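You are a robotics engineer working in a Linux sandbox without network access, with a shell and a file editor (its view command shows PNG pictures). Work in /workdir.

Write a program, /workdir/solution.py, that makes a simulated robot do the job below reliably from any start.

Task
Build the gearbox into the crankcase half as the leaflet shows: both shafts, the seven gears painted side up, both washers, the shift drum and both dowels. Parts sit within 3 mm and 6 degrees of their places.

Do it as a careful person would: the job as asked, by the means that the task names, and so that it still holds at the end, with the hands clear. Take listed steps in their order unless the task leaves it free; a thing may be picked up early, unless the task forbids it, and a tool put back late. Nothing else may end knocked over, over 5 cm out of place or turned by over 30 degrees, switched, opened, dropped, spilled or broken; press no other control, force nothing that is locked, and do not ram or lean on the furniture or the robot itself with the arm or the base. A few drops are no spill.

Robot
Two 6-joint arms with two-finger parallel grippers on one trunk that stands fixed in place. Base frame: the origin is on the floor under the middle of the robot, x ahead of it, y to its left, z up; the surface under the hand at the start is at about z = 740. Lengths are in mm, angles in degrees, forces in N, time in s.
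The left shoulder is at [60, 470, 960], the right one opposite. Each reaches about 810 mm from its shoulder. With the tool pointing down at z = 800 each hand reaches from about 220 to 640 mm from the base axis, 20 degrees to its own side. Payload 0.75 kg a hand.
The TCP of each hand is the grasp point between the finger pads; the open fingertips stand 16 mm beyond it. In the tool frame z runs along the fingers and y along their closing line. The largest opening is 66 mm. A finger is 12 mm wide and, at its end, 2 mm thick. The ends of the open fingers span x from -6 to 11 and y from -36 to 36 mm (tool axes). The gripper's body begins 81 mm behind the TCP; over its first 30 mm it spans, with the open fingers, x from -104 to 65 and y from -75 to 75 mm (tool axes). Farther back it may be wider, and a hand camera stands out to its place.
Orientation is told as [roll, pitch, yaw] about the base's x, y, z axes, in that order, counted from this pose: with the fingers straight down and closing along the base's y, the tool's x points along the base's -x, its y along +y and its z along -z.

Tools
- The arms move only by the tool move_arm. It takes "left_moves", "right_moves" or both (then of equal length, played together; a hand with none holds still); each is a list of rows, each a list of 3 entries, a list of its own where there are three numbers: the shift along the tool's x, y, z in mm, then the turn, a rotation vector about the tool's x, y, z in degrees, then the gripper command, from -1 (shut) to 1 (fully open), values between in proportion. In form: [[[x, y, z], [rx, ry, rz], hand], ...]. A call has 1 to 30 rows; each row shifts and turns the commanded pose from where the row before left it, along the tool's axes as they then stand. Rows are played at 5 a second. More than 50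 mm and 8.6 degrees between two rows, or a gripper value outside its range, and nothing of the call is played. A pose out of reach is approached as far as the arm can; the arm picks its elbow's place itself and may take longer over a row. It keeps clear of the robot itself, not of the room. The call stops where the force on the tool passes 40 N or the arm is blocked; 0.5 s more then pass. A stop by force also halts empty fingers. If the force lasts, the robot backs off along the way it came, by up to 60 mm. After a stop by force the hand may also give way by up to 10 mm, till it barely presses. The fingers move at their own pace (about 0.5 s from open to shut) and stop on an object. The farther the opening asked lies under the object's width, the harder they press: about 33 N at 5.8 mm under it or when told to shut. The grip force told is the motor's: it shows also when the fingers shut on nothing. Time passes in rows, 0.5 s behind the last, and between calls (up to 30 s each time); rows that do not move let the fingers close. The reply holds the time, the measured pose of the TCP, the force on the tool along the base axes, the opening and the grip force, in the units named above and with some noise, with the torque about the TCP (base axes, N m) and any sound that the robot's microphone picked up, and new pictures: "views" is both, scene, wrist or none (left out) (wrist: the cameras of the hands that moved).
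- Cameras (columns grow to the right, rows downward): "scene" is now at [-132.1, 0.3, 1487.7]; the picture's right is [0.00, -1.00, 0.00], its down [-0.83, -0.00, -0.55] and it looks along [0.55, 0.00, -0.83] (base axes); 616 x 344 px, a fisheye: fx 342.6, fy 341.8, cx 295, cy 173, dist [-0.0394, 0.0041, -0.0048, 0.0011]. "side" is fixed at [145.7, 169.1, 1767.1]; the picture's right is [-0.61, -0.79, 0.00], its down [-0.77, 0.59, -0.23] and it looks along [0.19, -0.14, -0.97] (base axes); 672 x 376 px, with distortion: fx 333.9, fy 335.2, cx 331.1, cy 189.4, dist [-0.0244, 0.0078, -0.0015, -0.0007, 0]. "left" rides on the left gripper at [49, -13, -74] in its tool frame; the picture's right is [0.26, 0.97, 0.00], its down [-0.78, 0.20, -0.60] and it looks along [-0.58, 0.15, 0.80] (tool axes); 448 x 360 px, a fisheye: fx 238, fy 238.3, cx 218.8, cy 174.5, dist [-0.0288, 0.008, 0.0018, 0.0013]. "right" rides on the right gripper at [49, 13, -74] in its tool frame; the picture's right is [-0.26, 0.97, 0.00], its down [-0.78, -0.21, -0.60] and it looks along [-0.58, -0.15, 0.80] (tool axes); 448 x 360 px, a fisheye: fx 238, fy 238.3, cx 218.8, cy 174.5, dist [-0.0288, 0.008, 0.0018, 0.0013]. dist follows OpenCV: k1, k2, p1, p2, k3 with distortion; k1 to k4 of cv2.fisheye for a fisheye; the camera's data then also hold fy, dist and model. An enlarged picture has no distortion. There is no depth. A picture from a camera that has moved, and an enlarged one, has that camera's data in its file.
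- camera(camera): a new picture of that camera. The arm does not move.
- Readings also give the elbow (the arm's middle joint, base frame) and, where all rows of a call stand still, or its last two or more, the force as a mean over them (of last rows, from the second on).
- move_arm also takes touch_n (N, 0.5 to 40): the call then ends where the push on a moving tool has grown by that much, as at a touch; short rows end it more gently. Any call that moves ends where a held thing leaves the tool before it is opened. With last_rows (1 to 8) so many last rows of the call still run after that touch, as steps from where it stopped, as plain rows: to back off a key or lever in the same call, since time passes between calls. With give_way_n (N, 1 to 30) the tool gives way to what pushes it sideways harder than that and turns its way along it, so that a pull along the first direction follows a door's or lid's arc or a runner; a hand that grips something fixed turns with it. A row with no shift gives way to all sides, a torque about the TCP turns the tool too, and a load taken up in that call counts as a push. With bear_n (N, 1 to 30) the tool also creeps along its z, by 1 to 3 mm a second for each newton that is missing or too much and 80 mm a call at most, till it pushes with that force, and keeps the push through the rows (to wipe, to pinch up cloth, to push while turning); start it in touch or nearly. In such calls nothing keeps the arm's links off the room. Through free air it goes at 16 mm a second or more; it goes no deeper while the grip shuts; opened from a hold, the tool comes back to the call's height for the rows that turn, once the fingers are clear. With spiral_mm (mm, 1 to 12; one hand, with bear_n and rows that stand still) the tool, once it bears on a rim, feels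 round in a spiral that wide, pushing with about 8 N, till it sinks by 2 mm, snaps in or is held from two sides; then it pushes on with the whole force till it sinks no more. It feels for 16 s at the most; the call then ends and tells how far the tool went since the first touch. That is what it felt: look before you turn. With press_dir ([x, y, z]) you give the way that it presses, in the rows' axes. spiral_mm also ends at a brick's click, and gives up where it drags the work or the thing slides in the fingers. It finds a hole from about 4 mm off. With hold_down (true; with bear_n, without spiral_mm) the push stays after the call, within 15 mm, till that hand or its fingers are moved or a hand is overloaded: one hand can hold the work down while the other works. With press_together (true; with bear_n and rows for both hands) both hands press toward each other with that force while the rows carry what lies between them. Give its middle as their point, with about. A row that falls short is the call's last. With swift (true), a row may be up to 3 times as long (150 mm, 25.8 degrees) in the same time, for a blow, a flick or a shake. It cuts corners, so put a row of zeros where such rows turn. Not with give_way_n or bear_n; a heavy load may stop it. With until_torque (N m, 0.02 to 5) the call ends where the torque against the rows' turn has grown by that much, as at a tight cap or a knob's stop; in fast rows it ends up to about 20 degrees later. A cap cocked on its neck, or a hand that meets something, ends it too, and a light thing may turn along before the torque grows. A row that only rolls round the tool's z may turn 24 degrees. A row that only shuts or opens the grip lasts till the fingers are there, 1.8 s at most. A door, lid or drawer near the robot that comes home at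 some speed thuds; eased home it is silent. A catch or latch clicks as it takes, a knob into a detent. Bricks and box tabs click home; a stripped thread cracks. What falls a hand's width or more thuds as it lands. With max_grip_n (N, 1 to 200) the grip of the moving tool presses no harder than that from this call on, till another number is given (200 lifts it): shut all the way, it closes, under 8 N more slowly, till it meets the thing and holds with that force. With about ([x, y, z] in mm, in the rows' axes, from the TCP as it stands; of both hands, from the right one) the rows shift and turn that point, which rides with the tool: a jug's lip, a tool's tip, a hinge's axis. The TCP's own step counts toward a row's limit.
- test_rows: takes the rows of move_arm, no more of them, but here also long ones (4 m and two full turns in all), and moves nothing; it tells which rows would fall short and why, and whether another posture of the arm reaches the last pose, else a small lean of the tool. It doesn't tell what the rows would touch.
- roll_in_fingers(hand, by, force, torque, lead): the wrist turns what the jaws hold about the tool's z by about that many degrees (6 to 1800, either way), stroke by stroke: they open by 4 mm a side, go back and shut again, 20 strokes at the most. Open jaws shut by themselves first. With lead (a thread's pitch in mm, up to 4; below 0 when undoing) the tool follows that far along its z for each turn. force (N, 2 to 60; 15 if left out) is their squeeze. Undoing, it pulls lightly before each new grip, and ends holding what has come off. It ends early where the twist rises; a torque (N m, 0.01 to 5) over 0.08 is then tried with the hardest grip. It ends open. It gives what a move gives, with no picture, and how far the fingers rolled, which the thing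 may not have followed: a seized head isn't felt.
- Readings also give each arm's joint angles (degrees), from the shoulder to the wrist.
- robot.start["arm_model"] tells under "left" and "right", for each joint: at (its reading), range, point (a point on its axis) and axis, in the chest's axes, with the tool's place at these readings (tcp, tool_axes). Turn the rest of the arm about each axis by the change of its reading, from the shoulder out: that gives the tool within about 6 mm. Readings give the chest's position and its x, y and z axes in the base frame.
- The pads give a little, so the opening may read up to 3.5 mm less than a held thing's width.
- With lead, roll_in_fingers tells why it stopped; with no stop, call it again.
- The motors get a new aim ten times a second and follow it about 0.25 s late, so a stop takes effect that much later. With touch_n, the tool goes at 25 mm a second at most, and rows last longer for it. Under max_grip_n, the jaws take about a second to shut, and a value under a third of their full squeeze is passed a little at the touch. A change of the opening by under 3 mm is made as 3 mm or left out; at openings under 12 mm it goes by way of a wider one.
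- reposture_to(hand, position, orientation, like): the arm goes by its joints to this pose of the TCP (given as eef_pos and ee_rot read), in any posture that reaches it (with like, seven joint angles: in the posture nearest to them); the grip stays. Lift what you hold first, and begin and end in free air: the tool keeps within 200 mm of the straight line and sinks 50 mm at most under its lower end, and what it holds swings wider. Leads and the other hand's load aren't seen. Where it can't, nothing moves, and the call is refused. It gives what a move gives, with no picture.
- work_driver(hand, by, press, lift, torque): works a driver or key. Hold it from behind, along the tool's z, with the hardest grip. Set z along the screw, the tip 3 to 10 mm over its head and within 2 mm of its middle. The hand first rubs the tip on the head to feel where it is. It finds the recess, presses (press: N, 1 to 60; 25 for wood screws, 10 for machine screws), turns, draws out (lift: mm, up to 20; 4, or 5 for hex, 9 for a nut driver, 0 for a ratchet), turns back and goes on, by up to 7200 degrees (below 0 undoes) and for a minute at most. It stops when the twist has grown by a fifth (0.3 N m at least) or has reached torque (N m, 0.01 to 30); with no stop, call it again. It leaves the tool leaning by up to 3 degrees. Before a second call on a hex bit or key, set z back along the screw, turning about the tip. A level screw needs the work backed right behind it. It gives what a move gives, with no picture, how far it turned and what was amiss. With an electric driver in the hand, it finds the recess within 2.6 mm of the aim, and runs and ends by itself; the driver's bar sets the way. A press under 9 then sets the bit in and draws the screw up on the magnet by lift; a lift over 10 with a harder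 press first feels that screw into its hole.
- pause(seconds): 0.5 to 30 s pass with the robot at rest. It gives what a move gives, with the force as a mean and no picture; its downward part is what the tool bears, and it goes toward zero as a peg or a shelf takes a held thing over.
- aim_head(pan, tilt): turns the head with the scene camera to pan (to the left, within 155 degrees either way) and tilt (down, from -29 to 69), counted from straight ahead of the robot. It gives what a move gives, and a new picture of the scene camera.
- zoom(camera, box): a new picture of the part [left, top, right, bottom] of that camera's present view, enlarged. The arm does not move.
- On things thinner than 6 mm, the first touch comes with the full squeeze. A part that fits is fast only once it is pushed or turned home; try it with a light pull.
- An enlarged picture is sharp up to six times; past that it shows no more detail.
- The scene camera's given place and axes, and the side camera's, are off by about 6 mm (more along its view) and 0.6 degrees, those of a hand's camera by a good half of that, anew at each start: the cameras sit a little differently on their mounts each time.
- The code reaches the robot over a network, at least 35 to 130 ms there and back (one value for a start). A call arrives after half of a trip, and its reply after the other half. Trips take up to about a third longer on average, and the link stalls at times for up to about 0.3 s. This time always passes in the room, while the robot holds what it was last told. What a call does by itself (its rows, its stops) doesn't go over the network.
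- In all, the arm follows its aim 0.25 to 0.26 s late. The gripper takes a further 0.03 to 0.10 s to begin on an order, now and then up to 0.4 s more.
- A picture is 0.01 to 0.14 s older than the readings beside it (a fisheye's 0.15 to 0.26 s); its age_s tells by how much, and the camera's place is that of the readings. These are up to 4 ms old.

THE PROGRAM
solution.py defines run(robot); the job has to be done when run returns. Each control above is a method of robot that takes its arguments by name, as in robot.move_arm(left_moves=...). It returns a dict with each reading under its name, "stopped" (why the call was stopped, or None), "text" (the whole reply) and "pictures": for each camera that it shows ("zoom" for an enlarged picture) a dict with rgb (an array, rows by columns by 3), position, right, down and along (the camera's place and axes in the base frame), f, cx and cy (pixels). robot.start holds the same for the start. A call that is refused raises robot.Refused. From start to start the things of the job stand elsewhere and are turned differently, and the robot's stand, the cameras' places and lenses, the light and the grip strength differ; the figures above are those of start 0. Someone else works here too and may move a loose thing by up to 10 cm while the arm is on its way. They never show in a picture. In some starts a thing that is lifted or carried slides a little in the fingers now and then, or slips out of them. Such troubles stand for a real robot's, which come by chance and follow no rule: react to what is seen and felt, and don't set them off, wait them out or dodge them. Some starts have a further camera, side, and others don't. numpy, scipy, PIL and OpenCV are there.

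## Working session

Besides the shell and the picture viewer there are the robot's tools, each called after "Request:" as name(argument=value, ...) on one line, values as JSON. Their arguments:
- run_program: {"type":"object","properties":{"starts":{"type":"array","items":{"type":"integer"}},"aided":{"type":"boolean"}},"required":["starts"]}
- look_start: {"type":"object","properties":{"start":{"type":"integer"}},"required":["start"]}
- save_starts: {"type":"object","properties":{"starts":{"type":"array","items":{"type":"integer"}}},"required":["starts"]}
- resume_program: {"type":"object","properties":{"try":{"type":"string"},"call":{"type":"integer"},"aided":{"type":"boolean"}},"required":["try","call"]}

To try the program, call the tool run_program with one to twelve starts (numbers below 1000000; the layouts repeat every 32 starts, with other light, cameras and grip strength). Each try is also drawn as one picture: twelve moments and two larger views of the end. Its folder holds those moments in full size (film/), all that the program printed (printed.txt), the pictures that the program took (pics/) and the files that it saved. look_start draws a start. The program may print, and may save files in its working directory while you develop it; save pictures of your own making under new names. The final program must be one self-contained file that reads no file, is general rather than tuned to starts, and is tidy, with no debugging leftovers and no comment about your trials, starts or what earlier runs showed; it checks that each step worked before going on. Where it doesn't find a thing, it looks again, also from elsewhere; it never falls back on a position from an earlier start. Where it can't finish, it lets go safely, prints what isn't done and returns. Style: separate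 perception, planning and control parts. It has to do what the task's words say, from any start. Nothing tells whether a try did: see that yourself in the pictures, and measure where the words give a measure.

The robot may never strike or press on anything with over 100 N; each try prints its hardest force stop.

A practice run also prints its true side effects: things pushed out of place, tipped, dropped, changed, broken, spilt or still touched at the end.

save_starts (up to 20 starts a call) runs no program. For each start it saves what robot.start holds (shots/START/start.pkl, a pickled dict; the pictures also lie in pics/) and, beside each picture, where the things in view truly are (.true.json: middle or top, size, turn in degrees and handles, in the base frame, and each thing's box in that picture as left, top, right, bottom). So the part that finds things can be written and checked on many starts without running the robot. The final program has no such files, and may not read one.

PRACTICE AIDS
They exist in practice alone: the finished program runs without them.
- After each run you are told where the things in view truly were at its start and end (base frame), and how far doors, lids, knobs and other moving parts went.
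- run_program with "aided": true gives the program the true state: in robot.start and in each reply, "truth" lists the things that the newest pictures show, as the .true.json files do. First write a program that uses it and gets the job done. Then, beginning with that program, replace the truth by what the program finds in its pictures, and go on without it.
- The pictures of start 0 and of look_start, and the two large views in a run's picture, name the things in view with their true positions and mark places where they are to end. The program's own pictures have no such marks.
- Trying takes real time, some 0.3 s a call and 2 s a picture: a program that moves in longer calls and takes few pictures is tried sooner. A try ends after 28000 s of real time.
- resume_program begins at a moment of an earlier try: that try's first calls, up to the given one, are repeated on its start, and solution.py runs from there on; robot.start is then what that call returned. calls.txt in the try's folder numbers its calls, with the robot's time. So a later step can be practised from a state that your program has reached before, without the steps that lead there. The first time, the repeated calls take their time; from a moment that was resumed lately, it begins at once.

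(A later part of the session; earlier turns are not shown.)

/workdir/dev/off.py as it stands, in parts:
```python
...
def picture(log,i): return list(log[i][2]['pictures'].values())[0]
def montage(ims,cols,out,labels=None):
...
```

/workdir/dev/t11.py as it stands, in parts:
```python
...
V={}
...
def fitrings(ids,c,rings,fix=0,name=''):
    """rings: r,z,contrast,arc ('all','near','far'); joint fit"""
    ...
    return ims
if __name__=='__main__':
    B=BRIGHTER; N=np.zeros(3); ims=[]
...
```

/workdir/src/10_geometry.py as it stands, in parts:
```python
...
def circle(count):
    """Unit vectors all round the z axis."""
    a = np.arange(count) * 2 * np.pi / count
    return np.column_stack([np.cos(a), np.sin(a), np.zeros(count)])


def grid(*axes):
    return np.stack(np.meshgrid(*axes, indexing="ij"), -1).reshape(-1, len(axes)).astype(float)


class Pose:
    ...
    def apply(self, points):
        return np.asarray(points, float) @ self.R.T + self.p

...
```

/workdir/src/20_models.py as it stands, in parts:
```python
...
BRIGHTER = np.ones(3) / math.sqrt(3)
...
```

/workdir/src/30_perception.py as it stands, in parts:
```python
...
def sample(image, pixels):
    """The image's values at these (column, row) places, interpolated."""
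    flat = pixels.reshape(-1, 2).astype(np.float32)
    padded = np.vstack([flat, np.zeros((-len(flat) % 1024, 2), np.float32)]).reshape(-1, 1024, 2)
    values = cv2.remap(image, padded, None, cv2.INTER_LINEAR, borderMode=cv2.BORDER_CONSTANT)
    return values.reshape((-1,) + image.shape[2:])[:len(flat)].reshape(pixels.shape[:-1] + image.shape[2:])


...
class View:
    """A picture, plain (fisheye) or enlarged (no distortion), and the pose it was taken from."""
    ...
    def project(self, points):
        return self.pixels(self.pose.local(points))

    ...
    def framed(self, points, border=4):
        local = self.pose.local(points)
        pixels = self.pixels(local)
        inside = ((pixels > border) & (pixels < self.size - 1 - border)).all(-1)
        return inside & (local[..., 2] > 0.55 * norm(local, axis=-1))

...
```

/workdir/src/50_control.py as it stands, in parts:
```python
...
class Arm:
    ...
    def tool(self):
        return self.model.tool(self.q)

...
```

View /workdir/view/a.png

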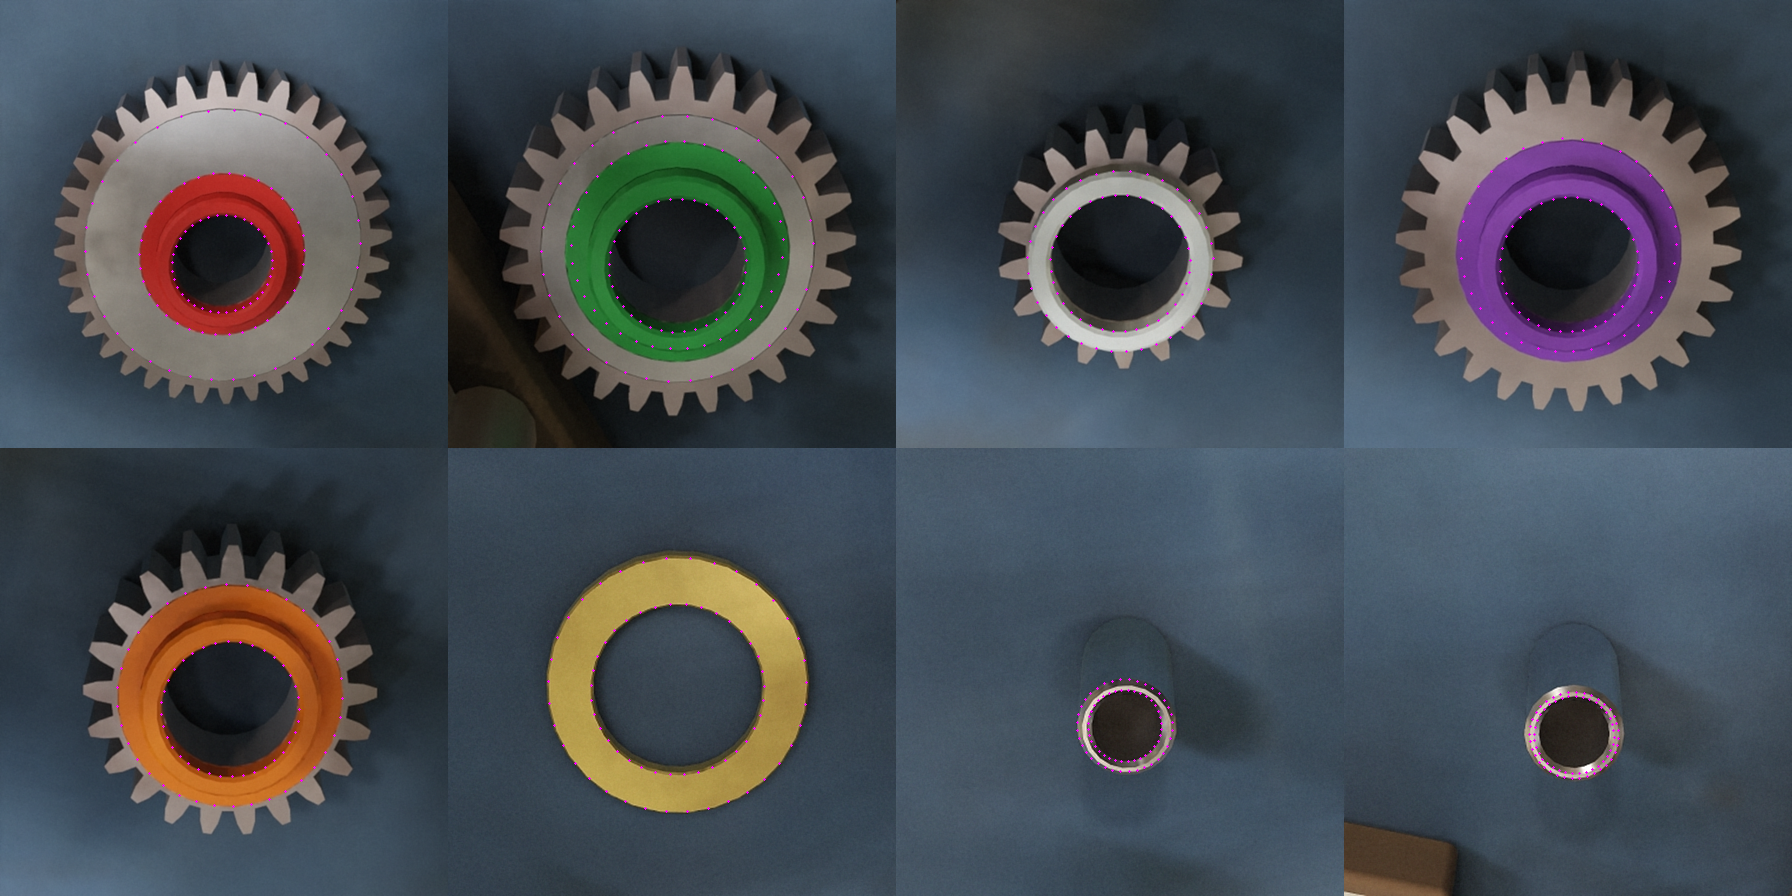

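View /workdir/view/b.png

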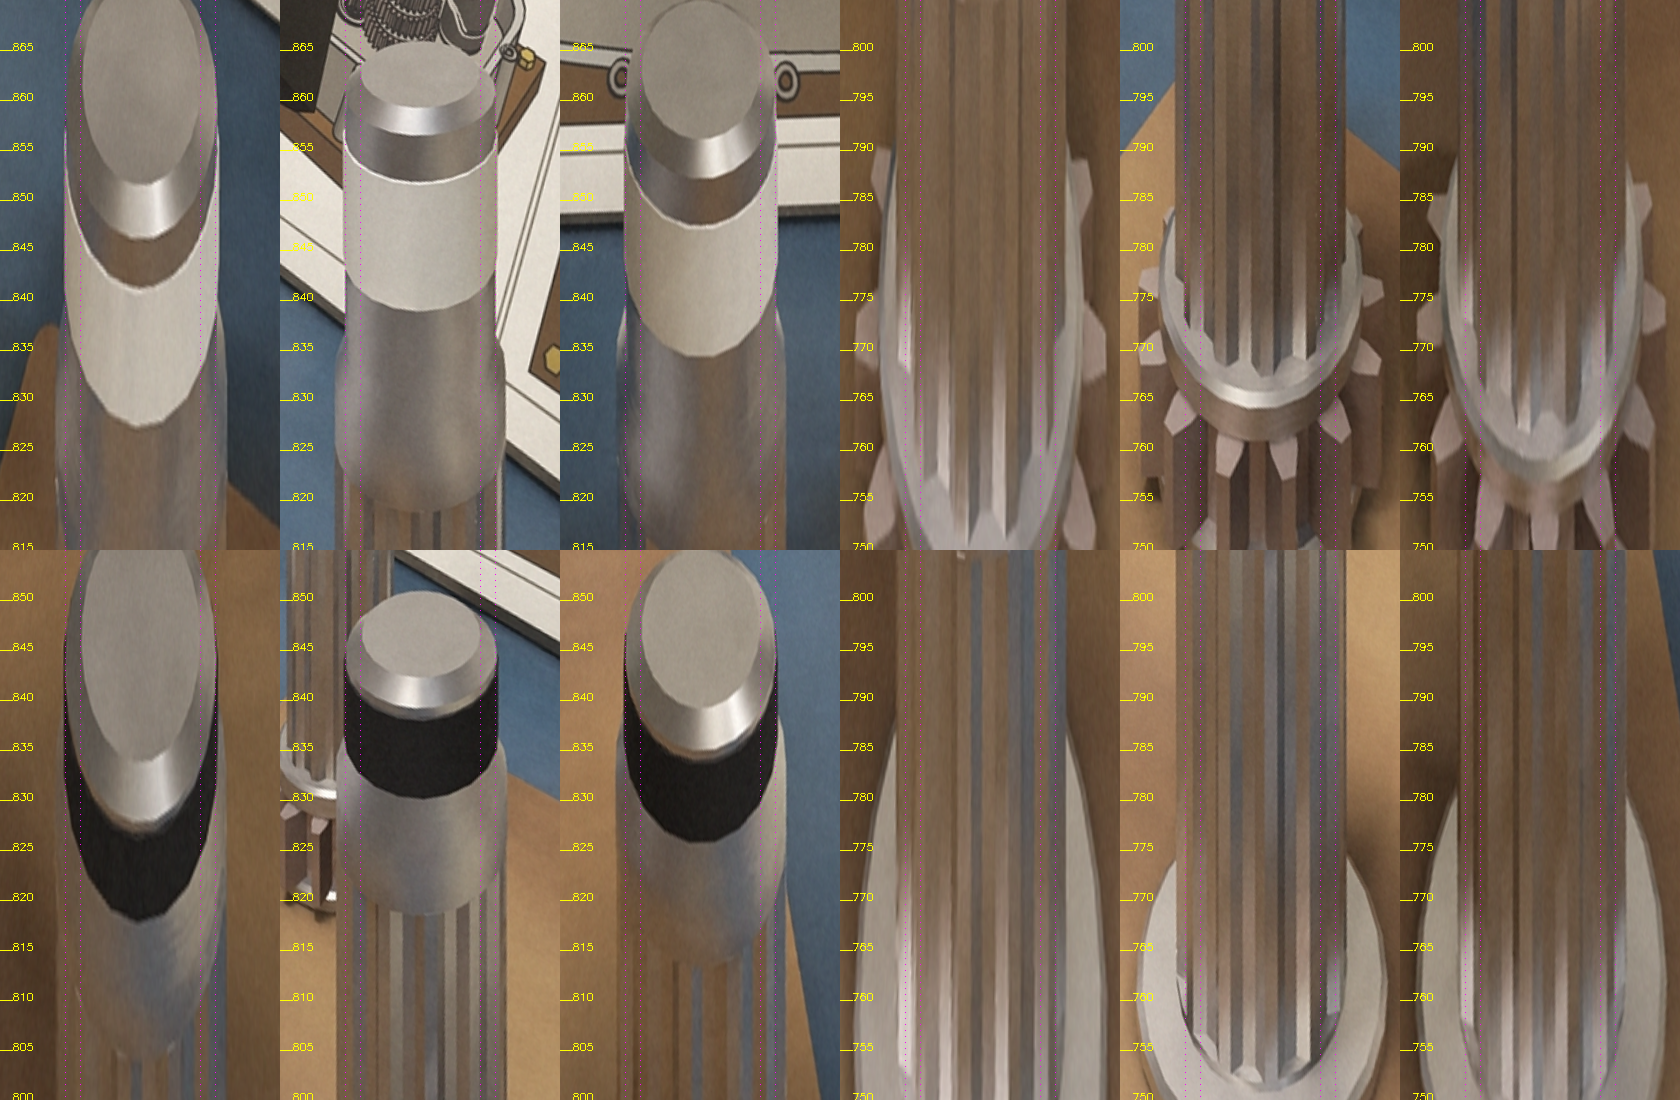

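```bash
cd /workdir; cat > dev/t12.py <<'E'
exec(open('/workdir/dev/t11.py').read().split("if __name__")[0])
B=BRIGHTER; N=np.zeros(3); ims=[]
ims+=fitrings([140,144,148],(85,-188.8),[(6,862,N,'near'),(7.65,857,B,'near'),(7.65,845,-B,'near'),(7.5,860.5,N,'near')],name='main')
ims+=fitrings([141,145,149],(85,-188.8),[(10.3,776.5,N,'near'),(9.8,777,N,'near')],name='main')[:1]
ims+=fitrings([152,156,160],(35,-238.8),[(6,846,N,'near'),(7.65,844,-B,'near'),(7.65,836,B,'near')],name='counter')
ims+=fitrings([153,157,161],(35,-238.8),[(12.5,760.2,N,'near'),(12,762.5,-B,'all')],name='counter')[:1]
ims+=fitrings([164,166],(-183,-178.8),[(8,831,N,'all'),(17.5,815,N,'all')],name='drum')[:1]
montage(ims,5,'a.png')
ims=[]
for i in (185,190,194):
    v=V[i]; im=cv2.resize(picture(log,i)['rgb'],None,fx=1.5,fy=1.5,interpolation=cv2.INTER_CUBIC)
    im=(255*(im/255)**0.6).astype(np.uint8)
    for s in (1,-1):
        for P in [(6,33,16),(-6,33,16),(0,33,0),(0,33,-20),(0,33,-40),(0,33,-60),(0,33,-81),(0,75,-81)]:
            u=(v.project(v.tool.apply(np.array(P)*[1,s,1]))+.5)*1.5-.5; cv2.circle(im,tuple(np.round(u).astype(int)),2,(255,0,255) if P[0]>=0 else (0,255,0),-1)
    ims.append(im[50:850,150:])
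montage(ims,3,'b.png')
E
python3 dev/t12.py
```

```text
main c [array([  85.56, -188.68]), array([  86.01, -187.99]), array([  86.25, -189.02])] rms 0.13
    r 5.94 z 862.0 94
    r 7.56 z 855.97 102
    r 7.7 z 843.85 100
    r 7.6 z 860.41 85
main c [array([  84.77, -188.93]), array([  84.15, -189.43]), array([  85.  , -188.91])] rms 0.29
    r 10.01 z 776.5 97
    r 10.09 z 779.72 101
counter c [array([  35.62, -238.58]), array([  35.95, -238.21]), array([  36.2 , -239.02])] rms 0.14
    r 5.95 z 846.0 93
    r 7.52 z 843.31 99
    r 7.73 z 835.96 99
counter c [array([  35.17, -238.55]), array([  35.09, -238.89]), array([  35.51, -238.96])] rms 0.66
    r 12.02 z 760.2 95
    r 12.31 z 762.88 162
drum c [array([-183.09, -178.49]), array([-183.07, -178.46])] rms 0.44
    r 8.27 z 831.0 132
    r 16.83 z 813.86 140
```

View /workdir/view/a.png

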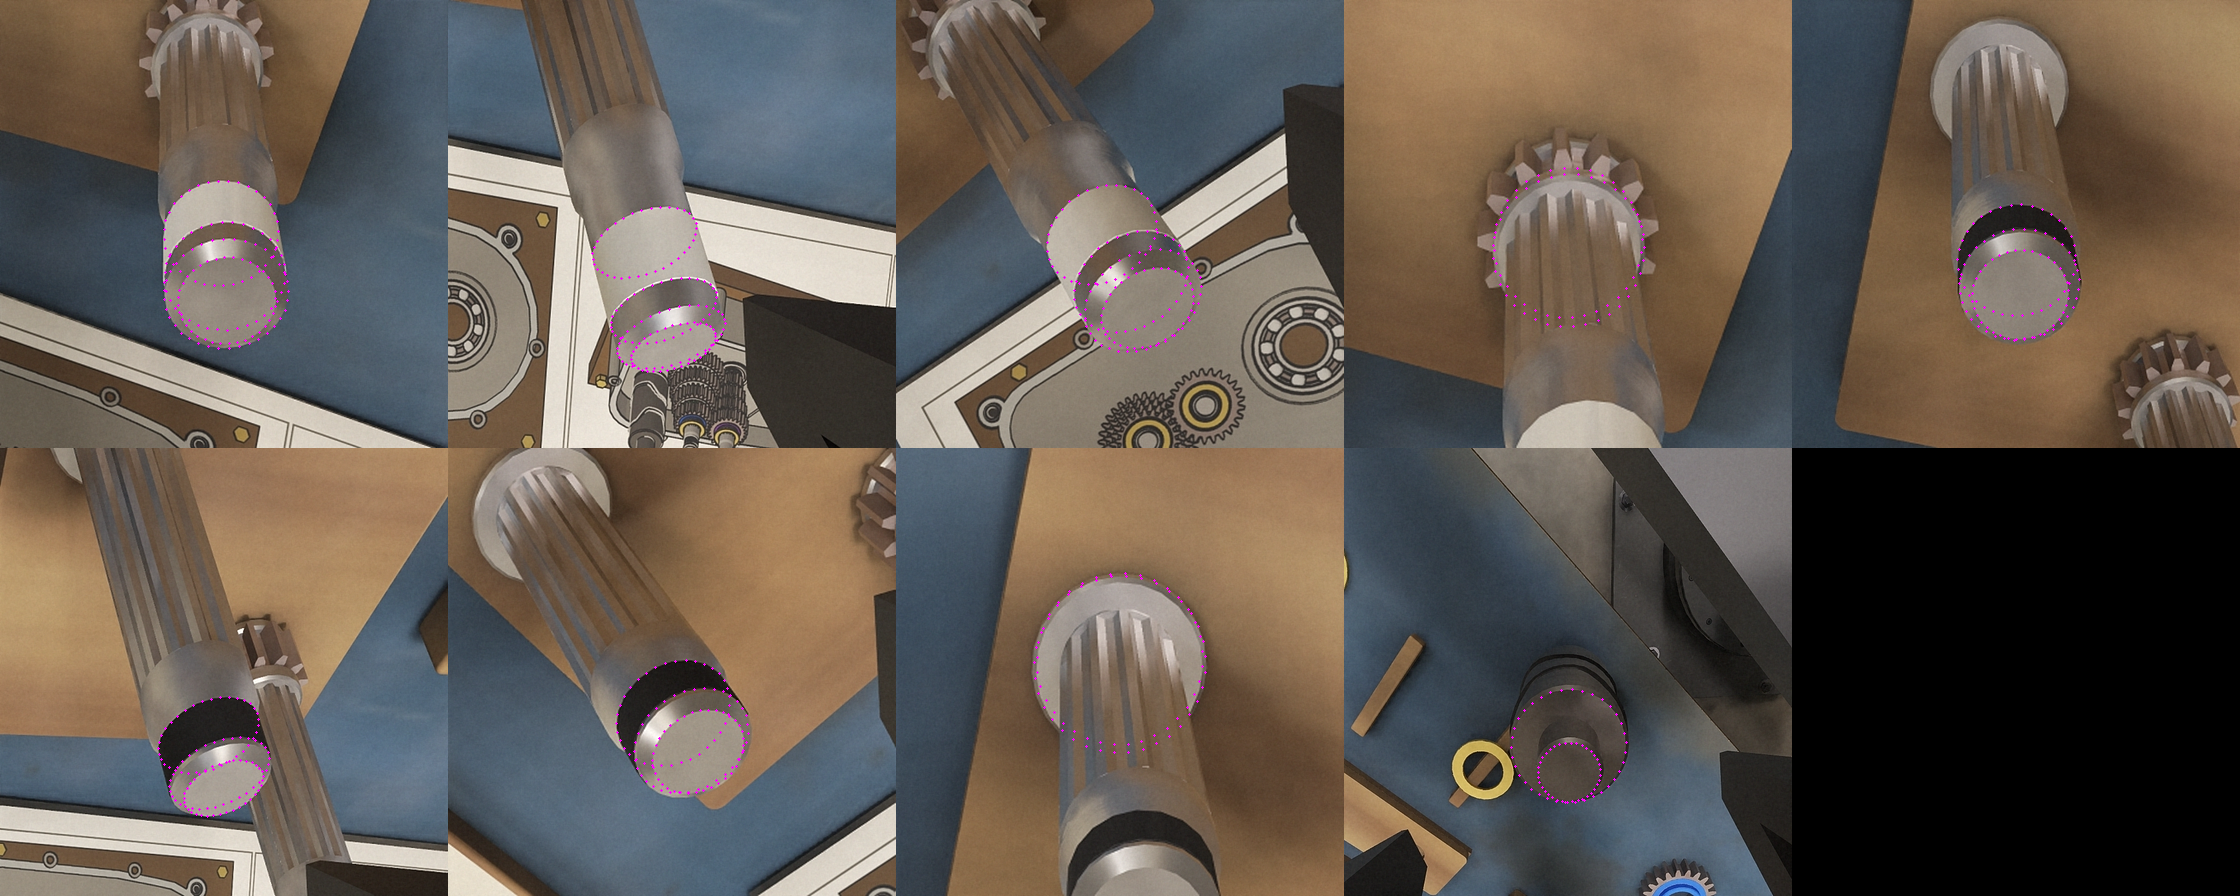

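View /workdir/view/b.png

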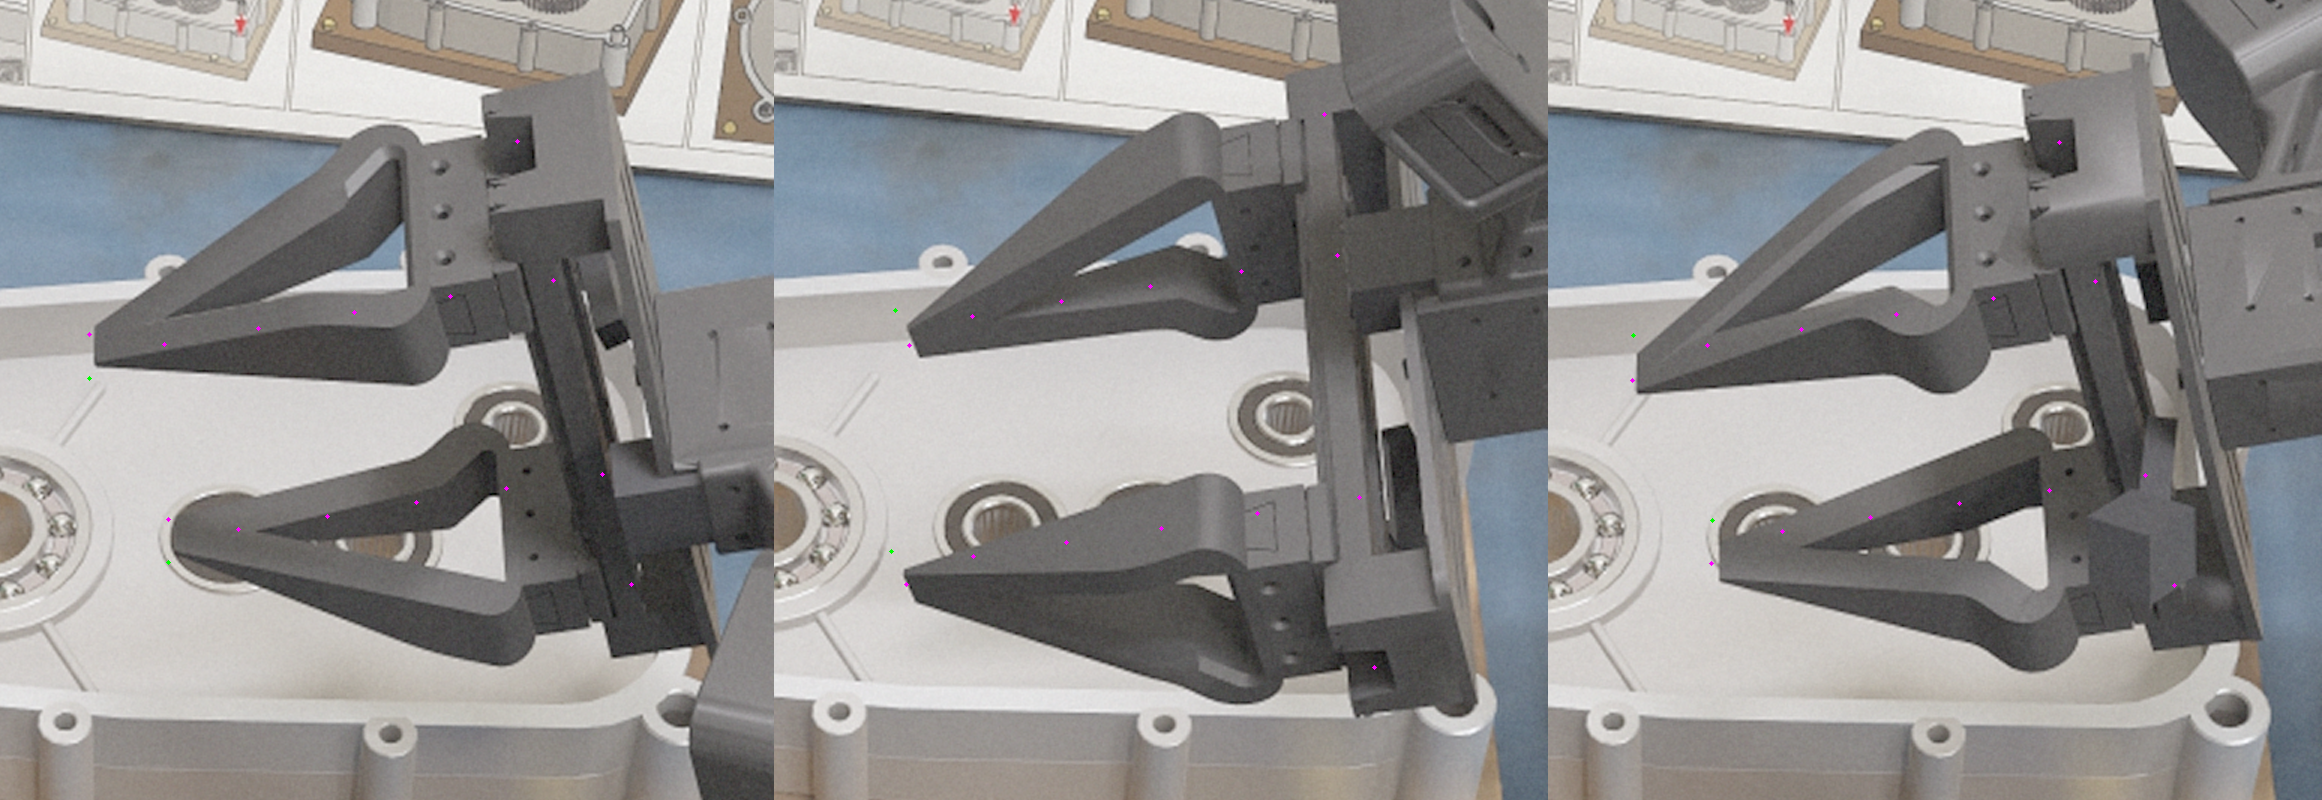

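```bash
cd /workdir; cat > dev/t13.py <<'E'
exec(open('/workdir/dev/t11.py').read().split("if __name__")[0])
xs,ys,zs=np.arange(-45,45,.5),np.arange(-10,55,.5),np.array([17,16,15,14,12,8,4,0,-5,-10,-20,-30,-40,-45,-50,-55,-60,-70])
P=grid(xs,ys,zs); keep=np.ones(len(P),bool)
from scipy.ndimage import binary_fill_holes
for i in (185,190,194,139,143,163,174,21,33):
    v=V[i]; rgb=picture(log,i)['rgb'].astype(int); hand=i<180
    m=(rgb.max(2)<(100 if not hand else 80))&(rgb.max(2)-rgb.min(2)<18); m=cv2.morphologyEx(m.astype(np.uint8),cv2.MORPH_CLOSE,np.ones((5,5))); m=binary_fill_holes(m).astype(np.float32)
    for s in (1,-1):
        W=v.tool.apply((P+[0,33,0])*[1,s,1]); ok=v.framed(W)
        keep&=~ok|(sample(m,v.project(W))>0.3)
K=keep.reshape(len(xs),len(ys),len(zs))
ims=[]
for k,z in enumerate(zs):
    a=np.argwhere(K[:,:,k])
    if len(a): print(z,'x',xs[a[:,0]].min(),xs[a[:,0]].max(),'y',ys[a[:,1]].min(),ys[a[:,1]].max())
    im=cv2.resize(np.dstack([K[:,:,k]*200]*3).astype(np.uint8),None,fx=2,fy=2); im[::20,::20]=(0,255,0); im[180,:]=(255,0,0); im[:,40]=(255,0,0); ims.append(im)
montage(ims,6,'a.png',zs)
E
python3 dev/t13.py
```

```text
14 x 0.0 7.5 y 0.0 3.5
12 x -1.5 9.5 y -1.0 6.0
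8 x -3.5 10.5 y -2.0 9.0
4 x -6.0 12.0 y -3.0 11.5
0 x -31.5 13.0 y -3.0 34.0
-5 x -11.0 13.5 y -3.0 18.0
-10 x -12.5 15.0 y -3.0 21.5
-20 x -18.0 17.5 y -3.5 28.0
-30 x -23.0 21.0 y -4.0 34.0
-40 x -28.0 23.0 y -4.0 40.5
-45 x -30.5 26.0 y -5.0 48.0
-50 x -32.0 35.0 y -6.0 50.0
-55 x -43.0 44.5 y -10.0 54.5
-60 x -45.0 44.5 y -10.0 54.5
-70 x -45.0 44.5 y -10.0 54.5Traceback (most recent call last):
  File "/workdir/dev/t13.py", line 17, in <module>
    montage(ims,6,'a.png',zs)
    ~~~~~~~^^^^^^^^^^^^^^^^^^
  File "/workdir/dev/off.py", line 26, in montage
    if labels: cv2.putText(i,str(labels[k]),(3,14),0,0.5,(255,255,0),1)
       ^^^^^^
ValueError: The truth value of an array with more than one element is ambiguous. Use a.any() or a.all()
```

View /workdir/view/a.png

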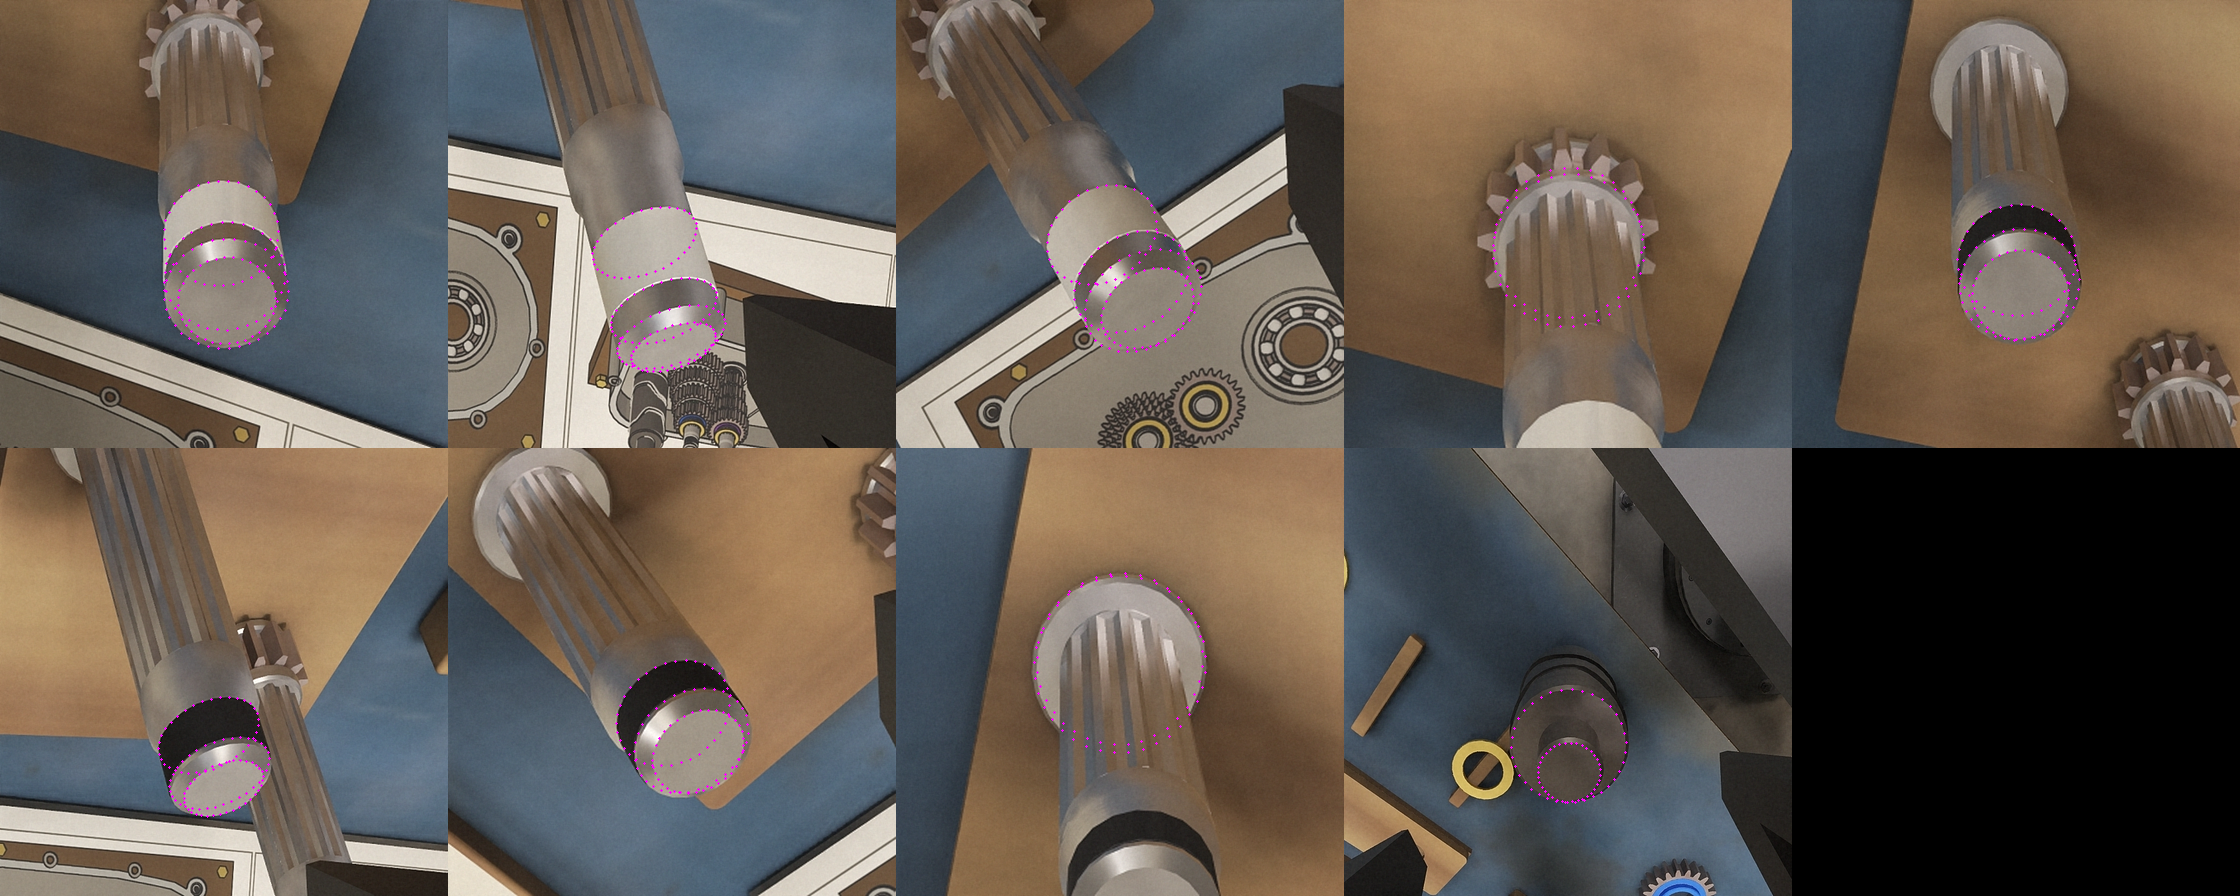

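```bash
cd /workdir; sed -i 's/if labels: /if labels is not None: /' dev/off.py; cat > dev/t14.py <<'E'
exec(open('/workdir/dev/t11.py').read().split("if __name__")[0])
def orth(v,rgb,x0,x1,y0,y1,z,res,g=20):
    xs,ys=np.arange(x1,x0,-res),np.arange(y1,y0,-res)
    P=grid(xs,ys,[z]).reshape(len(xs),len(ys),3); im=sample(rgb,v.project(P)).copy()
    for x in range(int(np.ceil(x0/g))*g,x1,g):
        cv2.putText(im,str(x),(0,int((x1-x)/res)),0,0.35,(255,255,0))
        for y in range(int(np.ceil(y0/g))*g,y1,g): cv2.circle(im,(int((y1-y)/res),int((x1-x)/res)),1,(255,0,255),-1)
    for y in range(int(np.ceil(y0/g))*g,y1,2*g): cv2.putText(im,str(y),(int((y1-y)/res)-10,10),0,0.35,(255,255,0))
    return im
if __name__=='__main__':
    ims=[orth(V[186],picture(log,186)['rgb'],-170,140,-300,-100,760,0.4),orth(V[186],picture(log,186)['rgb'],-170,140,-300,-100,747,0.4),orth(V[155],picture(log,155)['rgb'],-170,140,-400,-100,760,0.4)]
    montage(ims,3,'a.png')
    p=picture(log,3); v=View(p,V[186].pose)
    montage([orth(v,p['rgb'],-330,420,-750,400,740,0.8,50)],1,'b.png')
E
python3 dev/t14.py
```

```text
(no output)
```

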